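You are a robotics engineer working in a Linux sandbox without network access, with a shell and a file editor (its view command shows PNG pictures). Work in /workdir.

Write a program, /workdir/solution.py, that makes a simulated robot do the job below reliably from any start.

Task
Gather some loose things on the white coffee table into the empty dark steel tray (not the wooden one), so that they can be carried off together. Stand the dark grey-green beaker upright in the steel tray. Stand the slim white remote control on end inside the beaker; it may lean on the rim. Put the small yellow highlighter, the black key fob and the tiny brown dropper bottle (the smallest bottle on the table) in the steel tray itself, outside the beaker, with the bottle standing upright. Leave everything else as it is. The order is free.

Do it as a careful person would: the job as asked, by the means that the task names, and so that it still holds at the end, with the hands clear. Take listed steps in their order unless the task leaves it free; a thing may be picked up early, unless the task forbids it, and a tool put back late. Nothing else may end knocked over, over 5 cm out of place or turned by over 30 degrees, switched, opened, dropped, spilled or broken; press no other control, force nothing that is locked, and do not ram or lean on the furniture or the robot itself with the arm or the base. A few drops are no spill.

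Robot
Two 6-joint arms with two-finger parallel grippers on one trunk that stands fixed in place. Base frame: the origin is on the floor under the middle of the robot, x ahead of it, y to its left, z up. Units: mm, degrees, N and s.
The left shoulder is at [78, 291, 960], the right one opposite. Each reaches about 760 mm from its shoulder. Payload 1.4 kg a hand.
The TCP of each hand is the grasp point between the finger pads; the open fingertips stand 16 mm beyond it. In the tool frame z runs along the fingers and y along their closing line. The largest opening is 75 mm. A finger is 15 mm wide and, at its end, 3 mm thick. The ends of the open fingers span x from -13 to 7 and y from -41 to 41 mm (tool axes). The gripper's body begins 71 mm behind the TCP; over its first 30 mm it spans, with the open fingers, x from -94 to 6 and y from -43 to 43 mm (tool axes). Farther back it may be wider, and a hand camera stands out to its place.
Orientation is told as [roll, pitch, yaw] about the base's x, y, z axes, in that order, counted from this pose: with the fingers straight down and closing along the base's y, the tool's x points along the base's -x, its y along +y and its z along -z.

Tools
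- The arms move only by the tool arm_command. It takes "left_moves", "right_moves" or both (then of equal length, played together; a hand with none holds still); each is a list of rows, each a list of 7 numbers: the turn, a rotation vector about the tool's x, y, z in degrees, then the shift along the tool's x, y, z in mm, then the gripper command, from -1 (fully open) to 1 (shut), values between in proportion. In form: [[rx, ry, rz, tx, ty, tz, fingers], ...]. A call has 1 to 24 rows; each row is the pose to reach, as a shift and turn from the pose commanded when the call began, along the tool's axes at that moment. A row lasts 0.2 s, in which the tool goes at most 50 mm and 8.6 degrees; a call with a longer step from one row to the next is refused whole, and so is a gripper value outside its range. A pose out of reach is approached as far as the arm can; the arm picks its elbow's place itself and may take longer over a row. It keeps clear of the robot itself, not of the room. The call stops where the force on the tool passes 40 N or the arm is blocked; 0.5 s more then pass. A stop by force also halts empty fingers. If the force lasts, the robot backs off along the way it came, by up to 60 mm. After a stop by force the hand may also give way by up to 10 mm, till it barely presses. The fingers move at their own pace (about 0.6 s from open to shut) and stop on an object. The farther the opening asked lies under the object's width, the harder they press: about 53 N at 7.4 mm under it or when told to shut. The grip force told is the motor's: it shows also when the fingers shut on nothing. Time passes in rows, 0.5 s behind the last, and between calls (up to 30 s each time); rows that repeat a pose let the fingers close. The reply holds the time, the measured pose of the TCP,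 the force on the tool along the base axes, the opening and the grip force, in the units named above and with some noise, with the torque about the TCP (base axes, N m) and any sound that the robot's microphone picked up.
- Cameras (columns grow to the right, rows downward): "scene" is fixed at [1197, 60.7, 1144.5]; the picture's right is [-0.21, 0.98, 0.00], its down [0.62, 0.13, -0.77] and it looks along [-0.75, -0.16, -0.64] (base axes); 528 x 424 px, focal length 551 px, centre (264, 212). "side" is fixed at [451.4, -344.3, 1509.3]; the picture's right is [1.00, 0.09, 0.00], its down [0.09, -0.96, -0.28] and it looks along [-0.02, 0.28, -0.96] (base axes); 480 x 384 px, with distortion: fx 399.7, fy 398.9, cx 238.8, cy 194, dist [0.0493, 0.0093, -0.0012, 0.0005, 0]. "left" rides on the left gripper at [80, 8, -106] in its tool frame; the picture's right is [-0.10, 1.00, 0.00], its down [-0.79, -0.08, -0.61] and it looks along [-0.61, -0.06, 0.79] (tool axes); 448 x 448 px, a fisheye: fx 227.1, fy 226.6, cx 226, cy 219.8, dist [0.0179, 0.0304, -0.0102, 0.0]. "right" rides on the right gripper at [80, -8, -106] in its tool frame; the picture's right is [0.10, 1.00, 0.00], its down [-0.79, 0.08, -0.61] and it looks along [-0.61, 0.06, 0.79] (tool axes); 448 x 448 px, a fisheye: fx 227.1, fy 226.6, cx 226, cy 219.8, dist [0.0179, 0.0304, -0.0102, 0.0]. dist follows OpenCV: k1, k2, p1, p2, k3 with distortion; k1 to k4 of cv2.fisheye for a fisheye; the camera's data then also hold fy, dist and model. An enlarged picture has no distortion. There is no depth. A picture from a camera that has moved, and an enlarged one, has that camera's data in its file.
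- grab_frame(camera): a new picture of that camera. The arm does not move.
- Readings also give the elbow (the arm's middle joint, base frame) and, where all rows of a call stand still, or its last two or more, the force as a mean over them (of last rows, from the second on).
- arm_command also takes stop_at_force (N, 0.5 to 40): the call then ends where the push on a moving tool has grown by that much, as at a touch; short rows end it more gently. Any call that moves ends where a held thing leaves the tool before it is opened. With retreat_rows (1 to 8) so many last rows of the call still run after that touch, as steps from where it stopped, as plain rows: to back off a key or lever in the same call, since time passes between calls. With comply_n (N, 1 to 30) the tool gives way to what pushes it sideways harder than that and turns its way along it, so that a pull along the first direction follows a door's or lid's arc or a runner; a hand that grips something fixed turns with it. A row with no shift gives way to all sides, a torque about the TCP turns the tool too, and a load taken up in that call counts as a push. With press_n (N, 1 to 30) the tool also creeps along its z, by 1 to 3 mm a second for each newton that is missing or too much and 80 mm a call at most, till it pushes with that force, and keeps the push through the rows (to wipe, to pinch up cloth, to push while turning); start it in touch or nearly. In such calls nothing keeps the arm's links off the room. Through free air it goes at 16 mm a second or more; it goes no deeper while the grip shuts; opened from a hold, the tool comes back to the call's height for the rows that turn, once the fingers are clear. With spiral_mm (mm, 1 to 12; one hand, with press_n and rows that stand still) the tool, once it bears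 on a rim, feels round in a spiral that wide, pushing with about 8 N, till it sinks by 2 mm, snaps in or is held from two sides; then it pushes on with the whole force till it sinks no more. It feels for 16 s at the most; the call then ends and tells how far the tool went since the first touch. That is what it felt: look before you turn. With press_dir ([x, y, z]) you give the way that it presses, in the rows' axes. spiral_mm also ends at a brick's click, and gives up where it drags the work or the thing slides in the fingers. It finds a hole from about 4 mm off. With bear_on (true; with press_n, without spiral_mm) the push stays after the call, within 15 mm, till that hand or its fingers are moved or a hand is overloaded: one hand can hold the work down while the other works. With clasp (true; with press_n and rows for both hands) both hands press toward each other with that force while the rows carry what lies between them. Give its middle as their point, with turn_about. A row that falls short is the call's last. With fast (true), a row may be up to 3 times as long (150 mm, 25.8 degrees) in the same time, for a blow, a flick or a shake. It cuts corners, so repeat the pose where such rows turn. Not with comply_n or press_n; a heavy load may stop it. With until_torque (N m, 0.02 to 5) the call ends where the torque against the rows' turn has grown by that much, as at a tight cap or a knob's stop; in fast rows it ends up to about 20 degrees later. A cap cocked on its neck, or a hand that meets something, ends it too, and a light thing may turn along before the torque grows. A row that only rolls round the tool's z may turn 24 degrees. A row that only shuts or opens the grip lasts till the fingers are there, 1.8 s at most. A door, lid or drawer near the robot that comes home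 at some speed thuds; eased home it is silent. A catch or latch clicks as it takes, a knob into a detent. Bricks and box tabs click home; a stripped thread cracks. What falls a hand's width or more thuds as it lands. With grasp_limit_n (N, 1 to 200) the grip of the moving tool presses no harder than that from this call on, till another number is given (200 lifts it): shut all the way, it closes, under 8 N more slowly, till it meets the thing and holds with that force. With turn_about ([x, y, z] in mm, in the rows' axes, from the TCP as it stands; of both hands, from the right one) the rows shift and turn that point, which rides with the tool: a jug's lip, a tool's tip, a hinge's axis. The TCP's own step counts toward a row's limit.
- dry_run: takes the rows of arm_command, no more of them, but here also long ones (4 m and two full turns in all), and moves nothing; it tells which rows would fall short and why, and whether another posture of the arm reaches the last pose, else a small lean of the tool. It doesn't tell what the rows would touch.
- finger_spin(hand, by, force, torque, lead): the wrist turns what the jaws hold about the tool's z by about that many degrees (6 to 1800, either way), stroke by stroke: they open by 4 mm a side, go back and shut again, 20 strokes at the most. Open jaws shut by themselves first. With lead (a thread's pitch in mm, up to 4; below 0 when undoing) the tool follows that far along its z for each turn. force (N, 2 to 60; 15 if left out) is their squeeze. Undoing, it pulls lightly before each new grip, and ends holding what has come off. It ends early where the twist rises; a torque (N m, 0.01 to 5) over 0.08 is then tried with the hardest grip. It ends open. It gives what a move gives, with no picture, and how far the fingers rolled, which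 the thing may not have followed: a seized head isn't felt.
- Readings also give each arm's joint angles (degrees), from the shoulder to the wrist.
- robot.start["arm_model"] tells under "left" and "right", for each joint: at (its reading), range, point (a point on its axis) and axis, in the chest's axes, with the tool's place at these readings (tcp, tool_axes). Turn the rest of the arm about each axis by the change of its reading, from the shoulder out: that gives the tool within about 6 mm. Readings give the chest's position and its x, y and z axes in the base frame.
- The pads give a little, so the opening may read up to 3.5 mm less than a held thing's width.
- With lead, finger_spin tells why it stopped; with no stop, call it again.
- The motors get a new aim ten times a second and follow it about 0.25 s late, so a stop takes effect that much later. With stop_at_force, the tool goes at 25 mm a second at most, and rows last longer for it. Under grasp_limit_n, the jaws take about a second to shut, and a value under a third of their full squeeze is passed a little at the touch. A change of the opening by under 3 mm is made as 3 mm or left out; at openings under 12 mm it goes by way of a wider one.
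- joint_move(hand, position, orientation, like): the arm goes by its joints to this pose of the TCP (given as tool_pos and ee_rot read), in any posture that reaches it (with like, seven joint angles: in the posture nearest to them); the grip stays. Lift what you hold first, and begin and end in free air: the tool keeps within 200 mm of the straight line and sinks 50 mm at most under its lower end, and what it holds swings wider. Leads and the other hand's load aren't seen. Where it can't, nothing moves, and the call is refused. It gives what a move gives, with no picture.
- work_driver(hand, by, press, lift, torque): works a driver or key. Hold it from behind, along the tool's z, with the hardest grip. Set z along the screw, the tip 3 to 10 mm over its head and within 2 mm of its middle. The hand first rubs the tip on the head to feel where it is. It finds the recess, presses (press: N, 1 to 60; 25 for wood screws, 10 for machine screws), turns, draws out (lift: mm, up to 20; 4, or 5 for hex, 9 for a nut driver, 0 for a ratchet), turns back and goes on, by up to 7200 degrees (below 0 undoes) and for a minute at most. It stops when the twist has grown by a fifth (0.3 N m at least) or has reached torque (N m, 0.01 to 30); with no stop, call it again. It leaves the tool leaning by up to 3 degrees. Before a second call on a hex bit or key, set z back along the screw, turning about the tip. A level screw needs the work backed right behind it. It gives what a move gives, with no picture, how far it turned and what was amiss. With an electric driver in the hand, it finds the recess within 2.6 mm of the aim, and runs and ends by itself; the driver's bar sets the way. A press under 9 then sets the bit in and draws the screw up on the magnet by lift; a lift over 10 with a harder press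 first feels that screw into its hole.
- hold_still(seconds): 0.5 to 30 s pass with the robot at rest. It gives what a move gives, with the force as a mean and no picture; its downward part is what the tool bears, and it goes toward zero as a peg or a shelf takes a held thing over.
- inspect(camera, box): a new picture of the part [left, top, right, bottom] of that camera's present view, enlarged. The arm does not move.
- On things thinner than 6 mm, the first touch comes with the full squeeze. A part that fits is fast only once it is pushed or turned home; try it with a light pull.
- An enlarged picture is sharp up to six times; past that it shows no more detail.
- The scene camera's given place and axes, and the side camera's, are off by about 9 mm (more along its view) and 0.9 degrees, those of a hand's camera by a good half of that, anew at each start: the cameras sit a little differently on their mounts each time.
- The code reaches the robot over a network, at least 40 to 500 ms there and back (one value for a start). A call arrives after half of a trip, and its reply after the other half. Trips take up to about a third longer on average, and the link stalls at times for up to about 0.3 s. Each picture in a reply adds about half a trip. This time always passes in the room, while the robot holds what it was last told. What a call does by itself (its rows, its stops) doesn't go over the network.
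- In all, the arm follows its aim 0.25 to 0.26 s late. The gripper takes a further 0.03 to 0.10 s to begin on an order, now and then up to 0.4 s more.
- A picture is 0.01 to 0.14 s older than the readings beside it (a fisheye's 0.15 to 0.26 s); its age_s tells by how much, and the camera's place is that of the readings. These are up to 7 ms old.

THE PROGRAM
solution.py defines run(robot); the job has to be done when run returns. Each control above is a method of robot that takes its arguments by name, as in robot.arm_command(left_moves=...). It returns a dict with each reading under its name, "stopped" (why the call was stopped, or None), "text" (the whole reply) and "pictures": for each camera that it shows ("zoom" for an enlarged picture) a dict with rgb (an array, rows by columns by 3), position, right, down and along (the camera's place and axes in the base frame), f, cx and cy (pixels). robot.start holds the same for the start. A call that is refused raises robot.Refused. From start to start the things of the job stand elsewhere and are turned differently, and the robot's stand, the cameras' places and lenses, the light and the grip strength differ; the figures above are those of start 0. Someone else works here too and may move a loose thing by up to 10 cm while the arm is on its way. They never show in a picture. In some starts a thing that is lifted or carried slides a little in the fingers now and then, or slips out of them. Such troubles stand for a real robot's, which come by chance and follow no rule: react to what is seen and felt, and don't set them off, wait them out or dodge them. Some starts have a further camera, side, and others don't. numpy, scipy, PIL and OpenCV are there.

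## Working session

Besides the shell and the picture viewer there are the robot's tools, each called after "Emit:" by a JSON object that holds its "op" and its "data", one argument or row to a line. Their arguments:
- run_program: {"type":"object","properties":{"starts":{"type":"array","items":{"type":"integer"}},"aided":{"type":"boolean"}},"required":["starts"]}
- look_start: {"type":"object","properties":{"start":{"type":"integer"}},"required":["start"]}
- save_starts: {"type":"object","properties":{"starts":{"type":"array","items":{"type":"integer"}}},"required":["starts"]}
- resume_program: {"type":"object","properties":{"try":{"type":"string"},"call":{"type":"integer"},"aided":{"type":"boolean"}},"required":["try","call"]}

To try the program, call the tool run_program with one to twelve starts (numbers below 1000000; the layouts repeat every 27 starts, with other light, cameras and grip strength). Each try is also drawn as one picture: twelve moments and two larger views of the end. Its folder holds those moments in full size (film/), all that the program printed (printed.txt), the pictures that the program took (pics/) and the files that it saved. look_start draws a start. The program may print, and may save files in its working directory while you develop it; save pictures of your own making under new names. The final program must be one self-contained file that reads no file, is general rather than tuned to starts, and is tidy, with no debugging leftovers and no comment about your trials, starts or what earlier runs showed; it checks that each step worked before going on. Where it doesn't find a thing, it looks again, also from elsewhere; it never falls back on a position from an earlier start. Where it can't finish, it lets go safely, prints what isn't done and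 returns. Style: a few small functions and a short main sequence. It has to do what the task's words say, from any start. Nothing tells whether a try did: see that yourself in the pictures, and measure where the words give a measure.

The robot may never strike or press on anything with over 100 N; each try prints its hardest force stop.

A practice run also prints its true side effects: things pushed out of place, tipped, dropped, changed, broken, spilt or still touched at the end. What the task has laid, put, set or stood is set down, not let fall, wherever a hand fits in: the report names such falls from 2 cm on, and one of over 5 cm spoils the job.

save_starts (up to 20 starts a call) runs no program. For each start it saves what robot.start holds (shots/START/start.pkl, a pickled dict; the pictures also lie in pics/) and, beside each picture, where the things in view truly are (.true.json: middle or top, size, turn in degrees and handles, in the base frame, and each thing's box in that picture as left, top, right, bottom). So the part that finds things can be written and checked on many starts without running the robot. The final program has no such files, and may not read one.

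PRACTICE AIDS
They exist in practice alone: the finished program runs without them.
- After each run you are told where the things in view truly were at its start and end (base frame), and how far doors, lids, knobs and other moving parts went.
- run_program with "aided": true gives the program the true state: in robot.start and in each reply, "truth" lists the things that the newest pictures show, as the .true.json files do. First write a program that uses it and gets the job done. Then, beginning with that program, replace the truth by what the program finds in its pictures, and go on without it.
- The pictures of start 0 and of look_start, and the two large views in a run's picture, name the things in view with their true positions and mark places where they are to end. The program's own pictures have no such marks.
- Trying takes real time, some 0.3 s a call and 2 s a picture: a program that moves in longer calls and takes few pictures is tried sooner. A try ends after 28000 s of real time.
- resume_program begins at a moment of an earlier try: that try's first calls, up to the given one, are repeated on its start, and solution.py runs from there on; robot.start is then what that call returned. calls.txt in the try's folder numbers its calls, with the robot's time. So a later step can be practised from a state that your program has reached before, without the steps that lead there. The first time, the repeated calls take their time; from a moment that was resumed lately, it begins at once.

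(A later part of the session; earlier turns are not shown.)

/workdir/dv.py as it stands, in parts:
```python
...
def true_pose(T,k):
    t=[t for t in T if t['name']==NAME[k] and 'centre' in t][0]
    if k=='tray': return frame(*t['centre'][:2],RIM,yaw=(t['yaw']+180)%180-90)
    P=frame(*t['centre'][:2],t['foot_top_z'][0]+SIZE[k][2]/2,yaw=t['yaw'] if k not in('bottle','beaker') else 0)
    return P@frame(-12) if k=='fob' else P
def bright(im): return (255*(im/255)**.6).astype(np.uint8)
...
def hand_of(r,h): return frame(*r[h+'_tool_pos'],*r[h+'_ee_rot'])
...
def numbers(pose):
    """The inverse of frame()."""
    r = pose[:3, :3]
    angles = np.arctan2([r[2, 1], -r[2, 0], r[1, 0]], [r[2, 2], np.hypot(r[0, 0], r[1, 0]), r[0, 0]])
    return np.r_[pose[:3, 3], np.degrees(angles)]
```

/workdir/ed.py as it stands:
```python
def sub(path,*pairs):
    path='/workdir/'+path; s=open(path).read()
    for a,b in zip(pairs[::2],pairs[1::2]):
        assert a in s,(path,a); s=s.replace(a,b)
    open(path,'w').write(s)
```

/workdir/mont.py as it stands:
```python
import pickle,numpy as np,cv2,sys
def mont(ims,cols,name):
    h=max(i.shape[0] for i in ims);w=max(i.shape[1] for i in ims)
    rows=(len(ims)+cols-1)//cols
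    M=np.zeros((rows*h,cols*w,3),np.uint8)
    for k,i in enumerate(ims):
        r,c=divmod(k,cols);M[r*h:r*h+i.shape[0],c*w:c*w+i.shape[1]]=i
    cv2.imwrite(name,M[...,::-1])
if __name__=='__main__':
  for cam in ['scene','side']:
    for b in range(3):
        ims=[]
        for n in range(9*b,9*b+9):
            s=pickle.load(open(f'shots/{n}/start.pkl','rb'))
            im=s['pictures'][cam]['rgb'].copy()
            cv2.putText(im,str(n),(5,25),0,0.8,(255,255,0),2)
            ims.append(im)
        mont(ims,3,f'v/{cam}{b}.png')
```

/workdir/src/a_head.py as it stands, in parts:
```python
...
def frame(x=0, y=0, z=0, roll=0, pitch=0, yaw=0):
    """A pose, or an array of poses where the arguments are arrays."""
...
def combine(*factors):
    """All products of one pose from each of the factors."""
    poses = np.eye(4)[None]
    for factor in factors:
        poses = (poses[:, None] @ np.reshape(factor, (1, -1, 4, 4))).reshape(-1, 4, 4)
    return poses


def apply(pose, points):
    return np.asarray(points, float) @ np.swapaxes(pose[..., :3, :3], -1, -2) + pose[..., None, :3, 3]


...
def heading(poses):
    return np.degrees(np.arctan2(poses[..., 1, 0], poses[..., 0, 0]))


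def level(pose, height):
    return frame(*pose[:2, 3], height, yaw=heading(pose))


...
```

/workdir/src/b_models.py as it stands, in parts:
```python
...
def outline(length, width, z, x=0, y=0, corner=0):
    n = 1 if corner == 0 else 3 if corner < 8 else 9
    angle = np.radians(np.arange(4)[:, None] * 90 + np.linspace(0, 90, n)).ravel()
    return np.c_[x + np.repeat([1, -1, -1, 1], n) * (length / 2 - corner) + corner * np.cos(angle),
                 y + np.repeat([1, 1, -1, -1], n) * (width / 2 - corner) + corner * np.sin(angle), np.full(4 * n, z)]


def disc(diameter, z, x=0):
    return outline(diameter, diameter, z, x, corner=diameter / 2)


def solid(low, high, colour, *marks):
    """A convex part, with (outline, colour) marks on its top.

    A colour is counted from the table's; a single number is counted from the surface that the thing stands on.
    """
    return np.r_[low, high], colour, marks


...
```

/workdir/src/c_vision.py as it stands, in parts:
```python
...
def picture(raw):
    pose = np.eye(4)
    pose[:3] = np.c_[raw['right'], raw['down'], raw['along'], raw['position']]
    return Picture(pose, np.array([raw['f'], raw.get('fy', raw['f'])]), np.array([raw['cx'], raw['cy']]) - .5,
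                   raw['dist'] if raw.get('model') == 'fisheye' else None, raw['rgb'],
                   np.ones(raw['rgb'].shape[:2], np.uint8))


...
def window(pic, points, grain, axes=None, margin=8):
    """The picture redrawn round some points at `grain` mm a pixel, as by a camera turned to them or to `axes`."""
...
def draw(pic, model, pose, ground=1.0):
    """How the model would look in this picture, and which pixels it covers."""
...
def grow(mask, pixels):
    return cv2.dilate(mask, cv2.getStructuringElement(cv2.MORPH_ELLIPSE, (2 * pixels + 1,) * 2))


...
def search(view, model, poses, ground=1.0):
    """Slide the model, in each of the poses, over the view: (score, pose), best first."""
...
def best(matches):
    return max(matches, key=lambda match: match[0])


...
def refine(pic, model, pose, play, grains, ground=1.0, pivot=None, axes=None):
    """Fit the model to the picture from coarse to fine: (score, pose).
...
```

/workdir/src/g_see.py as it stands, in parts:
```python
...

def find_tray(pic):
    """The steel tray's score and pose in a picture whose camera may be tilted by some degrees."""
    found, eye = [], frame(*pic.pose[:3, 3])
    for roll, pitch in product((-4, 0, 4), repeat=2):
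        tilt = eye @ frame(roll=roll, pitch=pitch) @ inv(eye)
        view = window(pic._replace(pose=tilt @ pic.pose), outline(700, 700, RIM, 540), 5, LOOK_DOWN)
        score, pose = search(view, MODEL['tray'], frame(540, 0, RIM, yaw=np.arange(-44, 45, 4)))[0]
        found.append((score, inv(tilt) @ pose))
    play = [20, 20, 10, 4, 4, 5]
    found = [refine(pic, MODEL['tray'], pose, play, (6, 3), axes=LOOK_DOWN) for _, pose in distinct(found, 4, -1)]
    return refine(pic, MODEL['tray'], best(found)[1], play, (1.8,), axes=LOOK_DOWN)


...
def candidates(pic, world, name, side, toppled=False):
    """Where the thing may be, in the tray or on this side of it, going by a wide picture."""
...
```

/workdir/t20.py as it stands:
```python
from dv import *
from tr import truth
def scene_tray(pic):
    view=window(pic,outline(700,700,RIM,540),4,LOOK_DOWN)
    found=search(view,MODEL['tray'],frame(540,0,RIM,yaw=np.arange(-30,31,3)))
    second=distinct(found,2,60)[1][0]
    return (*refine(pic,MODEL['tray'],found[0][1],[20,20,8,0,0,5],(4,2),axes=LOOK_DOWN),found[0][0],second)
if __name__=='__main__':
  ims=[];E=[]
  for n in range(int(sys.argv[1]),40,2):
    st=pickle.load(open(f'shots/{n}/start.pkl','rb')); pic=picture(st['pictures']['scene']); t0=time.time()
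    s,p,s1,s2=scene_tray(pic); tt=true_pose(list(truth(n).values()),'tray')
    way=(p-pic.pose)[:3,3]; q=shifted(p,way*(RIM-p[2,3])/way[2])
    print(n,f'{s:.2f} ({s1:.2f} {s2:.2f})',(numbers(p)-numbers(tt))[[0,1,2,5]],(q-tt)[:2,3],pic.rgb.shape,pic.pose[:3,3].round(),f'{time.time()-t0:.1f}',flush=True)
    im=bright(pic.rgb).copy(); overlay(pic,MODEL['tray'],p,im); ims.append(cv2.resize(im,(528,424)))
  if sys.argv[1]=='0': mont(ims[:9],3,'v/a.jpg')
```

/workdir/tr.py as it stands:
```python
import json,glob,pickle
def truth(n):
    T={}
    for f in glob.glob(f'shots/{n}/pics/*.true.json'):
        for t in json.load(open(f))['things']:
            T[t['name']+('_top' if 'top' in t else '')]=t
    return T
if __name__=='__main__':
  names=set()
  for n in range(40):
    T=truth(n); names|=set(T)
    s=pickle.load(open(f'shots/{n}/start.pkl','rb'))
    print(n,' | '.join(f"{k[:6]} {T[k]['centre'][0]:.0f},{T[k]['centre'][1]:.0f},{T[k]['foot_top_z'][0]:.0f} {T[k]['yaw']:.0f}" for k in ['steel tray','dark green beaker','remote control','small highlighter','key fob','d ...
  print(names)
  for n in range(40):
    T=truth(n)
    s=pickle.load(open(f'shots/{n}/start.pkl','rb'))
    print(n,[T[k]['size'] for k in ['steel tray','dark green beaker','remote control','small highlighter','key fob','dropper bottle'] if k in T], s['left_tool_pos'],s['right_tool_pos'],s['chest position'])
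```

```bash
cd /workdir && cat > t26.py <<'E'
from dv import *
D=[e for k in (0,1) for e in pickle.load(open(f'v/lookouts{k}.pkl','rb')) if e['rms']<.6]
for e in D:
    run={2:'015'}.get(e['n'],'018'); L=pickle.load(open(f"runs/{run}_start{e['n']}/log.pkl",'rb')); h=L[e['i']]['hand']
    print(e['n'],e['i'],e['hand'][:3,3].round(),(h-e['hand'])[:2,3].round(), round(heading(h)-heading(e['hand']),1))
E
python3 t26.py | paste - - ; python3 t20.py 0 | cut -c1-60 > v/1.txt & python3 t20.py 1 | cut -c1-60 > v/2.txt; wait; paste v/1.txt v/2.txt | sed 's/  */ /g'
```

```text
18 0 [ 432. -158.  796.] [-1.  3.] 0.7	18 1 [ 444. -111.  790.] [-5. 10.] 0.3
18 3 [442. 172. 800.] [-4.  8.] -1.4	18 7 [408. -29. 803.] [-10.  15.] 0.3
18 8 [404.  87. 792.] [-1. 11.] -1.7	6 1 [369. -72. 789.] [-3.  6.] 2.3
6 5 [353. 220. 801.] [1. 3.] -2.8	2 0 [ 426. -158.  796.] [3. 2.] -4.0
2 3 [429. 132. 800.] [1. 2.] -2.6	12 0 [ 434. -161.  796.] [-3.  6.] 0.0
12 1 [ 484. -168.  801.] [-2.  5.] -0.1	12 3 [487.  98. 795.] [-3. -2.] 2.4
12 7 [ 451. -108.  805.] [-4.  5.] 0.0	12 8 [447.   9. 793.] [-3. -4.] 2.3
10 0 [ 434. -164.  795.] [-2.  9.] -0.5	10 1 [ 491. -232.  791.] [0. 4.] -0.7
10 8 [462.  -1. 794.] [ -3. -14.] 0.0	
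0 0.51 (0.62 0.40) [ 1.2 -2.2 0.9 -0.5] [ 0.4 -2.3] (424, 5	1 0.43 (0.63 0.29) [ 40.7 -20.3 23.3 -0.5] [ 27.7 -11.4] (
2 0.53 (0.65 0.35) [20.7 -7.5 3.7 1. ] [20.7 -4. ] (424, 5	3 0.48 (0.63 0.40) [-7.8 11.6 9.8 -0.4] [-15. 13.6] (424,
4 0.41 (0.61 0.30) [ 17.2 -14.5 30.7 -1.2] [1.2 2. ] (424,	5 0.41 (0.63 0.30) [ 16.9 -35.2 25.1 0.2] [ 6.4 -23.6] (
6 0.46 (0.61 0.38) [ 1.7 6.5 -0.3 0.4] [2. 6.5] (424, 528	7 0.24 (0.35 0.25) [ -9.2 -18.5 3.8 1.9] [ -7.8 -16.2] (
8 0.49 (0.60 0.31) [ 6.6 -5.2 9.7 0.2] [3.6 5.7] (424, 528	9 0.32 (0.55 0.30) [19.7 14. 13.8 -0.4] [10.3 10.1] (424, 5
10 0.59 (0.74 0.37) [ 9.2 -10.6 -3.5 0.3] [11. -9.4] (4	11 0.46 (0.63 0.38) [30.9 -7.9 17.2 -0.1] [19.5 -4.4] (424, 
12 0.54 (0.65 0.43) [-26.8 -24.6 0.1 1.5] [-26.9 -24.6] 	13 0.43 (0.58 0.40) [ 2.4 8.1 -10.8 -0.2] [13. 10.3] (4
14 0.25 (0.61 0.26) [22.6 10.2 13.6 0.4] [16. 2.7] (424, 	15 0.47 (0.61 0.31) [-3. 6.7 19.7 -0.3] [-14.3 15.1] (424
16 0.49 (0.66 0.44) [ 2.6 0.3 -8. -0.2] [9.8 1.2] (424, 52	17 0.55 (0.71 0.30) [ 5.5 -3.6 -8.2 -0.1] [8.1 0.1] (424, 52
18 0.37 (0.60 0.30) [-4.4 1.1 0.7 -0.9] [-4.8 1.9] (424, 	19 0.42 (0.59 0.40) [-9.1 13.9 -0.5 -0.4] [-8.6 13.8] (424, 
20 0.34 (0.58 0.36) [ 9.4 25.2 0.1 -0.3] [ 9.3 25.1] (424, 	21 0.42 (0.60 0.34) [-2.3 -1. -7.9 -0.6] [5.3 3.8] (424, 52
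22 0.48 (0.67 0.38) [-0.2 5.5 -4.7 0. ] [3.2 7.2] (424, 52	23 0.41 (0.59 0.29) [ 5.4 -35.4 20.5 0.1] [ -6.1 -22.1] 
24 0.43 (0.53 0.27) [13.2 4.8 -4.8 -0.5] [13.9 8.3] (424, 	25 0.47 (0.59 0.39) [-12.7 -14.3 -2.8 1.2] [-10.6 -13.8] 
26 0.57 (0.70 0.28) [-2.4 16.6 4.1 -0.4] [-3.4 19.9] (424, 	27 0.54 (0.65 0.40) [-20.8 13.3 3. -0.3] [-23.1 13.6] 
28 0.52 (0.69 0.41) [-18.1 4.2 14.4 0.1] [-30.2 0.8] 	29 0.54 (0.65 0.31) [ 2.2 6. 18.1 0.3] [-3.5 18.1] (424, 
30 0.50 (0.67 0.39) [-14.1 -14.7 11.3 0.8] [-20. -12.8] 	31 0.36 (0.62 0.29) [-1.8 22.6 7.3 0.9] [-4.1 18.7] (424, 
32 0.44 (0.62 0.32) [28.3 -0.6 7.5 0.3] [23.7 -3.1] (424, 	33 0.44 (0.67 0.29) [ 9.9 -9.5 5.9 -0.4] [ 8.3 -5.4] (424, 
34 0.49 (0.68 0.30) [17.6 15.4 18.5 0.1] [15.3 -0.7] (424, 	35 0.52 (0.71 0.30) [-7.6 4.3 4.6 -1.2] [-8.6 7.5] (424, 
36 0.43 (0.52 0.28) [22.6 40.2 10.6 -0.2] [13.4 32.2] (424, 	37 0.41 (0.65 0.32) [ 5.2 -22.9 -0.4 -0.6] [ 5.5 -22.6] 
38 0.34 (0.66 0.28) [ 3.7 13.7 4.9 0.7] [ 1.6 10.4] (424, 	39 0.53 (0.67 0.26) [ 0.2 -0.7 4. -1.3] [-0.8 -3.4] (424, 
```

```bash
cd /workdir
python3 - <<'E'
from ed import sub
sub('src/g_see.py','''def find_tray(pic):
    """The steel tray's score and pose in a picture whose camera may be tilted by some degrees."""
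    found, eye = [], frame(*pic.pose[:3, 3])
    for roll, pitch in product((-4, 0, 4), repeat=2):
        tilt = eye @ frame(roll=roll, pitch=pitch) @ inv(eye)
        view = window(pic._replace(pose=tilt @ pic.pose), outline(700, 700, RIM, 540), 5, LOOK_DOWN)
        score, pose = search(view, MODEL['tray'], frame(540, 0, RIM, yaw=np.arange(-44, 45, 4)))[0]
        found.append((score, inv(tilt) @ pose))
    play = [20, 20, 10, 4, 4, 5]
''','''def find_tray(pic, tilt=0):
    """The steel tray's score and pose in a picture whose camera may be tilted by so many degrees."""
    found, eye = [], frame(*pic.pose[:3, 3])
    for roll, pitch in product({-tilt, 0, tilt}, repeat=2):
        nod = eye @ frame(roll=roll, pitch=pitch) @ inv(eye)
        view = window(pic._replace(pose=nod @ pic.pose), outline(700, 700, RIM, 540), 4.5, LOOK_DOWN)
        score, pose = search(view, MODEL['tray'], frame(540, 0, RIM, yaw=np.arange(-36, 37, 4)))[0]
        found.append((score, inv(nod) @ pose))
    play = [20, 20, 10, tilt, tilt, 5]
''')
E
cat > t27.py <<'E'
from dv import *
from tr import truth
for run in sys.argv[1:]:
    d=glob.glob(f'runs/{run}*')[0]; n=int(d.split('start')[1]); L=pickle.load(open(d+'/log.pkl','rb')); T=list(truth(n).values()); tt=true_pose(T,'tray')
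    for i,e in enumerate(L[:12]):
        if e['kind']=='approach': break
        if e['kind']!='tray': continue
        pic=Picture(*e['pic']); t0=time.time(); s,f=find_tray(pic,4); C=tt@inv(f); p2=pic._replace(pose=C@pic.pose); txt=''; t1=time.time()-t0
        side=1 if (C@e['hand']-tt)[1,3]>0 else -1
        for name in (SMALL if side>0 else ('beaker','remote')):
            c=candidates(p2,{'tray':tt},name,side); t=true_pose(T,name)
            txt+=f' {name[:3]} '+' '.join(f'{s:.2f}'+(f'*{gap(p,t):.0f}' if gap(p,t)<35 else '') for s,p in c)
        print(n,i,f'{s:.2f} {t1:.0f}s',numbers(C@e['hand']).round(),txt,flush=True)
E
python3 t27.py 018_start18 018_start6 > v/1.txt & python3 t27.py 018_start12 018_start10 015_start2 > v/2.txt; wait; cat v/1.txt v/2.txt | sed 's/\.\]/]/g; s/\. / /g; s/  */ /g'
```

```text
18 0 0.55 4s [ 432 -157 795 -1 -3 -1] bea 0.53*2 -0.00 -630.34 rem 0.79*1 0.39 0.36
18 1 0.64 4s [ 441 -116 787 1 -4 -0] bea 0.52*3 0.04 -0.25 rem 0.74*4 0.39 0.33
18 3 0.61 4s [434 171 800 0 -11 2] bot 0.62*3 0.31 0.23 hig 0.81*3 0.42 0.40 fob 0.78*3 0.41*26 0.41
18 7 0.61 4s [407 -28 803 -3 -4 0] bea 0.54*3 0.04 -22.88 rem 0.73*3 0.34 0.30
18 8 0.61 4s [402 90 791 0 -6 2] bot 0.63*1 0.26 0.20 hig 0.78*3 0.48 0.46 fob 0.78*2 0.42 0.37
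18 9 0.51 5s [ 465 -192 815 -6 -6 -1] bea 0.29*19 0.12 0.00 rem 0.71*11 0.40 0.37
18 10 0.57 4s [480 241 797 5 -4 2] bot 0.49*4 0.25 0.14 hig 0.83*3 0.36*31 0.31 fob 0.80*2 0.39 0.30*31
18 11 0.60 4s [477 324 778 -3 -4 1] bot 0.57*4 0.48 0.31 hig 0.83*5 0.40 0.35 fob 0.77*6 0.40 0.31
6 0 0.47 4s [ 412 -142 797 -2 -6 -4] bea 0.50*8 0.03*25 -11.37 rem 0.84*16 0.42 0.38
6 1 0.66 4s [370 -78 787 1 -3 -3] bea 0.50*5 0.23 0.16 rem 0.80*3 0.39 0.37
6 5 0.62 4s [354 221 804 -1 -8 3] bot 0.68*4 0.20 0.17 hig 0.76*2 0.41 0.36 fob 0.74*1 0.34*31 0.34*30
12 0 0.59 4s [ 433 -165 794 2 -4 -1] bea 0.49*4 0.11 0.00 rem 0.75*2 0.37 0.32
12 1 0.61 4s [ 482 -170 801 -2 -4 -0] bea 0.52*4 0.09 0.00 rem 0.76*3 0.35 0.30
12 3 0.59 4s [486 95 798 1 -4 -3] bot 0.65*4 0.28 0.18 hig 0.80*2 0.37 0.34 fob 0.77*3 0.33 0.30*27
12 7 0.57 4s [ 451 -110 805 -3 -3 -0] bea 0.48*2 0.00 -0.00 rem 0.76*2 0.34 0.30
12 8 0.60 4s [447 12 793 1 -6 -3] bot 0.63*4 0.07 0.04 hig 0.78*2 0.45 0.44 fob 0.76*2 0.41 0.37
12 9 0.48 4s [ 504 -273 813 -7 -7 -1] bea 0.22*13 0.00 0.00 rem 0.75*15 0.39 0.39
12 10 0.53 4s [530 177 793 1 -5 -3] bot 0.45*2 0.29 0.23 hig 0.81*3 0.35*33 0.30 fob 0.79*3 0.33*34 0.31*27
12 11 0.56 5s [529 228 786 -2 -6 -3] bot 0.52*5 0.24 0.21 hig 0.84*4 0.38 0.36*33 fob 0.76*4 0.31*30 0.26
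10 0 0.58 3s [ 438 -167 798 -2 -1 0] bea 0.47*1 0.06*27 -101.08 rem 0.73*1 0.35 0.35
10 1 0.62 4s [ 498 -232 795 -2 -3 1] bea 0.55*7 0.03 0.00 rem 0.77*6 0.37 0.36
10 7 0.62 4s [478 32 795 1 -2 0] bot 0.66*4 0.26 0.16 hig 0.72*1 0.44 0.31 fob 0.74*2 0.40 0.36
10 8 0.61 4s [465 -1 798 3 -6 0] bot 0.63*4 0.25 0.17 hig 0.74*1 0.36 0.35 fob 0.73*1 0.42 0.37
2 0 0.61 4s [ 430 -161 793 -1 -10 4] bea 0.57*2 0.00 -35.26 rem 0.77*2 0.38 0.36
2 3 0.60 4s [429 136 801 -0 -10 3] bot 0.69*4 0.23 0.17 hig 0.78*3 0.31 0.28 fob 0.76*2 0.33 0.33
```

```bash
cd /workdir && grep -h -e confirm_remote -e entry runs/018_*/out.txt | cut -c1-170; python3 - <<'E'
from dv import *
ims=[]
for r in ('018_start6','018_start12','018_start18'):
    L=pickle.load(open(f'runs/{r}/log.pkl','rb'))
    k=[i for i,e in enumerate(L) if e['kind']=='confirm_remote'][-1]
    t=[i for i,e in enumerate(L) if e['kind']=='locate' and e['name']=='beaker'][-1]
    print(r,k,t,L[t]['score'],[ (t['centre'],t['yaw'],t['foot_top_z'],t.get('size')) for t in L[k]['truth'] if t['name'] in('remote control','dark green beaker') and 'centre' in t])
    for i in (k,t): ims.append(cv2.resize(bright(Picture(*L[i]['pic']).rgb)[::-1,::-1],(400,400)))
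mont(ims[::2]+ims[1::2],3,'v/a.jpg')
E
```

```text
     entry true [632.0, -104.0, 582.0] y-172 h136 true [629.0, -105.0, 483.0] y-136 h108
  #131 c740 confirm_remote beak 0.43 [634 -97 482 1 -0 -11] d[2.5 -6.7 -1.2 0.5 -0.4 0.0] true [632.0, -105.0, 483.0] y-135 h108
     entry true [593.0, -27.0, 579.0] y-94 h135 true [593.0, -19.0, 483.0] y158 h108
  #65 c428 confirm_remote beak 0.42 [589 6 483 0 -0 -6] d[1.7 1.9 -0.3 0.3 -0.2 0.0] true [596.0, -19.0, 483.0] y158 h108
     entry true [513.0, 36.0, 580.0] y-152 h136 true [517.0, 41.0, 483.0] y148 h108
  #58 c406 confirm_remote beak 0.35 [523 75 476 2 0 -10] d[4.4 9.4 -6.7 2.2 -0.3 0.0] true [517.0, 41.0, 483.0] y148 h108
018_start6 58 63 0.5621385488179078 [([517.0, 41.0, 483.0], 148.0, [429.0, 537.0], [82.0, 80.0, 108.0]), ([520.0, 43.0, 501.0], 8.0, [434.0, 569.0], [135.0, 42.0, 17.0])]
018_start12 131 136 0.5909013414081888 [([632.0, -105.0, 483.0], -135.0, [429.0, 537.0], [82.0, 80.0, 108.0]), ([636.0, -103.0, 501.0], 13.0, [434.0, 569.0], [135.0, 42.0, 17.0])]
018_start18 65 70 0.5912850379594432 [([596.0, -19.0, 483.0], 158.0, [429.0, 537.0], [82.0, 80.0, 108.0]), ([599.0, -22.0, 501.0], -51.0, [434.0, 569.0], [135.0, 42.0, 17.0])]
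```

View /workdir/v/a.jpg

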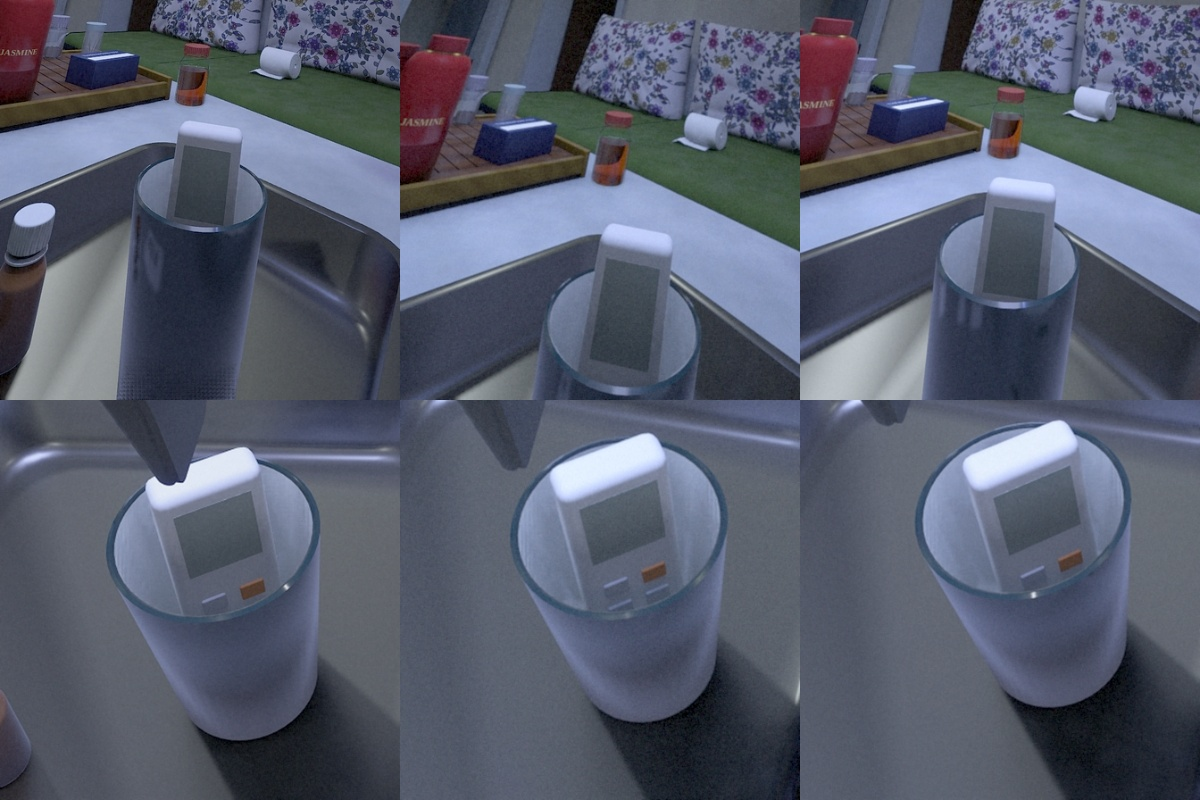

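```bash
cd /workdir && cat > t28.py <<'E'
from dv import *
def bright_end(pic,beaker):
    view=window(pic,apply(beaker,disc(110,86)),1.5,LOOK_DOWN)
    g=view.rgb.min(2).astype(np.float32)
    m=draw(view,[solid(disc(90,86),disc(90,87),1)],beaker)[1]*view.seen>0
    return np.percentile(g[m],[20,50,80,90,95,99])
END=[solid(outline(17,42,-30,corner=4),outline(17,42,0,corner=4),(.6,.6,.6),(outline(17,42,0,corner=4),(1.5,1.5,1.5)))]
MODEL['end']=END
for r in ('018_start6','018_start12','018_start18','018_start10'):
    L=pickle.load(open(f'runs/{r}/log.pkl','rb'))
    ks=[i for i,e in enumerate(L) if e['kind']=='locate' and e['name']=='beaker' and e['score']>.4]
    for i in ks[-1:]+ks[:1]+[i for i,e in enumerate(L) if e['kind']=='confirm' and e['name']=='beaker']:
        e=L[i]; pic=Picture(*e['pic']); b=level(e['fit'],e['fit'][2,3]); 
        view=window(pic,apply(b,disc(110,86)),1.2)
        s,p=search(view,END,combine(b,frame(z=86,yaw=np.arange(0,180,10))),.6)[0]
        s2,p2=refine(pic,END,p,[8,8,8,8,8,8],(1.2,),.6)
        print(r,i,e['kind'],f'{s:.2f} {s2:.2f}',numbers(inv(b)@p2).round(),bright_end(pic,b))
E
python3 t28.py
```

```text
018_start6 63 locate 0.54 0.65 [ 7.  3. 78. -2.  2. 43.] [ 38.  53.  81. 104. 190. 206.]
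018_start6 4 locate 0.32 0.31 [ 9. 32. 87. -3. -4. 27.] [ 76.  86.  96.  98. 100. 101.]
018_start6 51 confirm 0.40 0.48 [-30.  -0.  98.   3. -18.  30.] [ 84. 117. 137. 144. 146. 149.]
018_start12 136 locate 0.68 0.70 [ 5.  0. 79.  4. -0. 46.] [ 41.  51.  88. 178. 207. 211.]
018_start12 66 locate 0.36 0.29 [ -1.  -2.  87.   0.  -0. 130.] [59. 82. 91. 92. 94. 95.]
018_start12 119 confirm 0.33 0.30 [ 13. -36.  96.  -1.  -5.  -8.] [ 28.  39. 103. 110. 113. 119.]
018_start18 70 locate 0.67 0.67 [-2. -7. 89.  7. -2. 45.] [ 41.   56.   92.  174.4 209.7 212. ]
018_start18 19 locate 0.37 0.30 [-10.  -6.  86.  -3.  -4. 134.] [ 73.  92. 104. 107. 110. 112.]
018_start18 52 confirm 0.36 0.38 [ 15. -38.  85.   0.   2.   9.] [ 31.  93. 110. 114. 117. 119.]
018_start10 26 locate 0.38 0.29 [ -3.  -5.  87.   0.  -0. 110.] [55. 72. 81. 84. 85. 88.]
018_start10 6 locate 0.39 0.31 [-11.  -4.  90.  -6.  -8. 102.] [58. 73. 79. 83. 84. 86.]
```

```bash
cd /workdir && cat > t29.py <<'E'
from dv import *
import dv
def fm(opening,gap_,t0,tip):
    def section(side, z, back, thick):
        inner, outer = side * (opening / 2+gap_), side * (opening / 2 +gap_+ thick)
        return np.array([[-7, inner, z], [back, inner, z], [back, outer, z], [-7, outer, z]])
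    cuts = [(tip, 5, t0), (0, 20, 6), (20, 39, 11), (40, 58, 20)]
    return [solid(section(side, *a), section(side, *b), (.12, .12, .12)) for side in (-1, 1) for a, b in zip(cuts, cuts[1:])]
side=sys.argv[1]; P=[]
for n in range(40):
    st=pickle.load(open(f'shots/{n}/start.pkl','rb')); pic=picture(st['pictures'][side]); H=hand_of(st,side)
    pic.seen[grow(draw(pic,GRIPPER,H)[1],4)>0]=0; P.append((pic,H))
for par in [(0,2.5,-16),(.5,3,-16),(1,3,-16),(1,3,-17),(1.5,3,-16)]:
    R=[]
    for pic,H in P:
        s,f=best(refine(pic,fm(75,*par),H@a,[8,8,8,0,0,0],(3,1.5,.7)) for a in frame([-3,3],0,[5,-5])); R.append([s*100,*(inv(f)@H)[:3,3]])
    R=np.array(R); R=R[R[:,0]>30]; print(side,par,len(R),np.median(R,0),R.std(0),flush=True)
E
python3 t29.py left > v/1.txt & python3 t29.py right > v/2.txt; wait; cat v/1.txt v/2.txt; grep -h mount runs/01[5-8]*/out.txt | paste -sd' '
```

```text
left (0, 2.5, -16) 40 [49.9  0.2  1.  -6.4] [5.3 4.8 3.5 5.1]
left (0.5, 3, -16) 40 [50.5 -0.7  1.1 -4.9] [5.3 4.8 3.6 5.3]
left (1, 3, -16) 40 [50.  -1.8  1.2 -3.6] [5.2 4.8 3.6 5.2]
left (1, 3, -17) 40 [50.9 -1.8  1.3 -3.6] [5.2 4.8 3.6 5.5]
left (1.5, 3, -16) 40 [50.9 -2.8  1.4 -2.1] [5.3 4.9 3.7 5.4]
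right (0, 2.5, -16) 40 [62.7  0.7 -0.1 -4. ] [4.  3.9 3.2 4.3]
right (0.5, 3, -16) 40 [62.9 -0.6 -0.2 -2.1] [4.2 4.  3.3 4.5]
right (1, 3, -16) 40 [62.8 -1.6 -0.3 -1. ] [4.2 4.  3.3 4.5]
right (1, 3, -17) 40 [63.1 -1.4 -0.3 -1.1] [4.2 4.  3.3 4.6]
right (1.5, 3, -16) 40 [62.5 -2.6 -0.4  0.9] [4.2 4.1 3.4 4.8]
right mount [-6.0 4.6 3.8] left mount [-1.3 3.0 -1.6] right mount [5.7 -3.1 -8.5] left mount [1.8 -5.2 1.3] right mount [-1.7 5.5 -3.2] left mount [2.3 -4.3 -3.2] right mount [4.1 1.1 -3.9] left mount [-2.5 0.4 -3.1] right mount [2.5 -6.1 -12.3] left mount [3.0 -3.2 -11.1] right mount [5.5 -3.1 -8.4] left mount [2.1 -5.0 -0.6]
```

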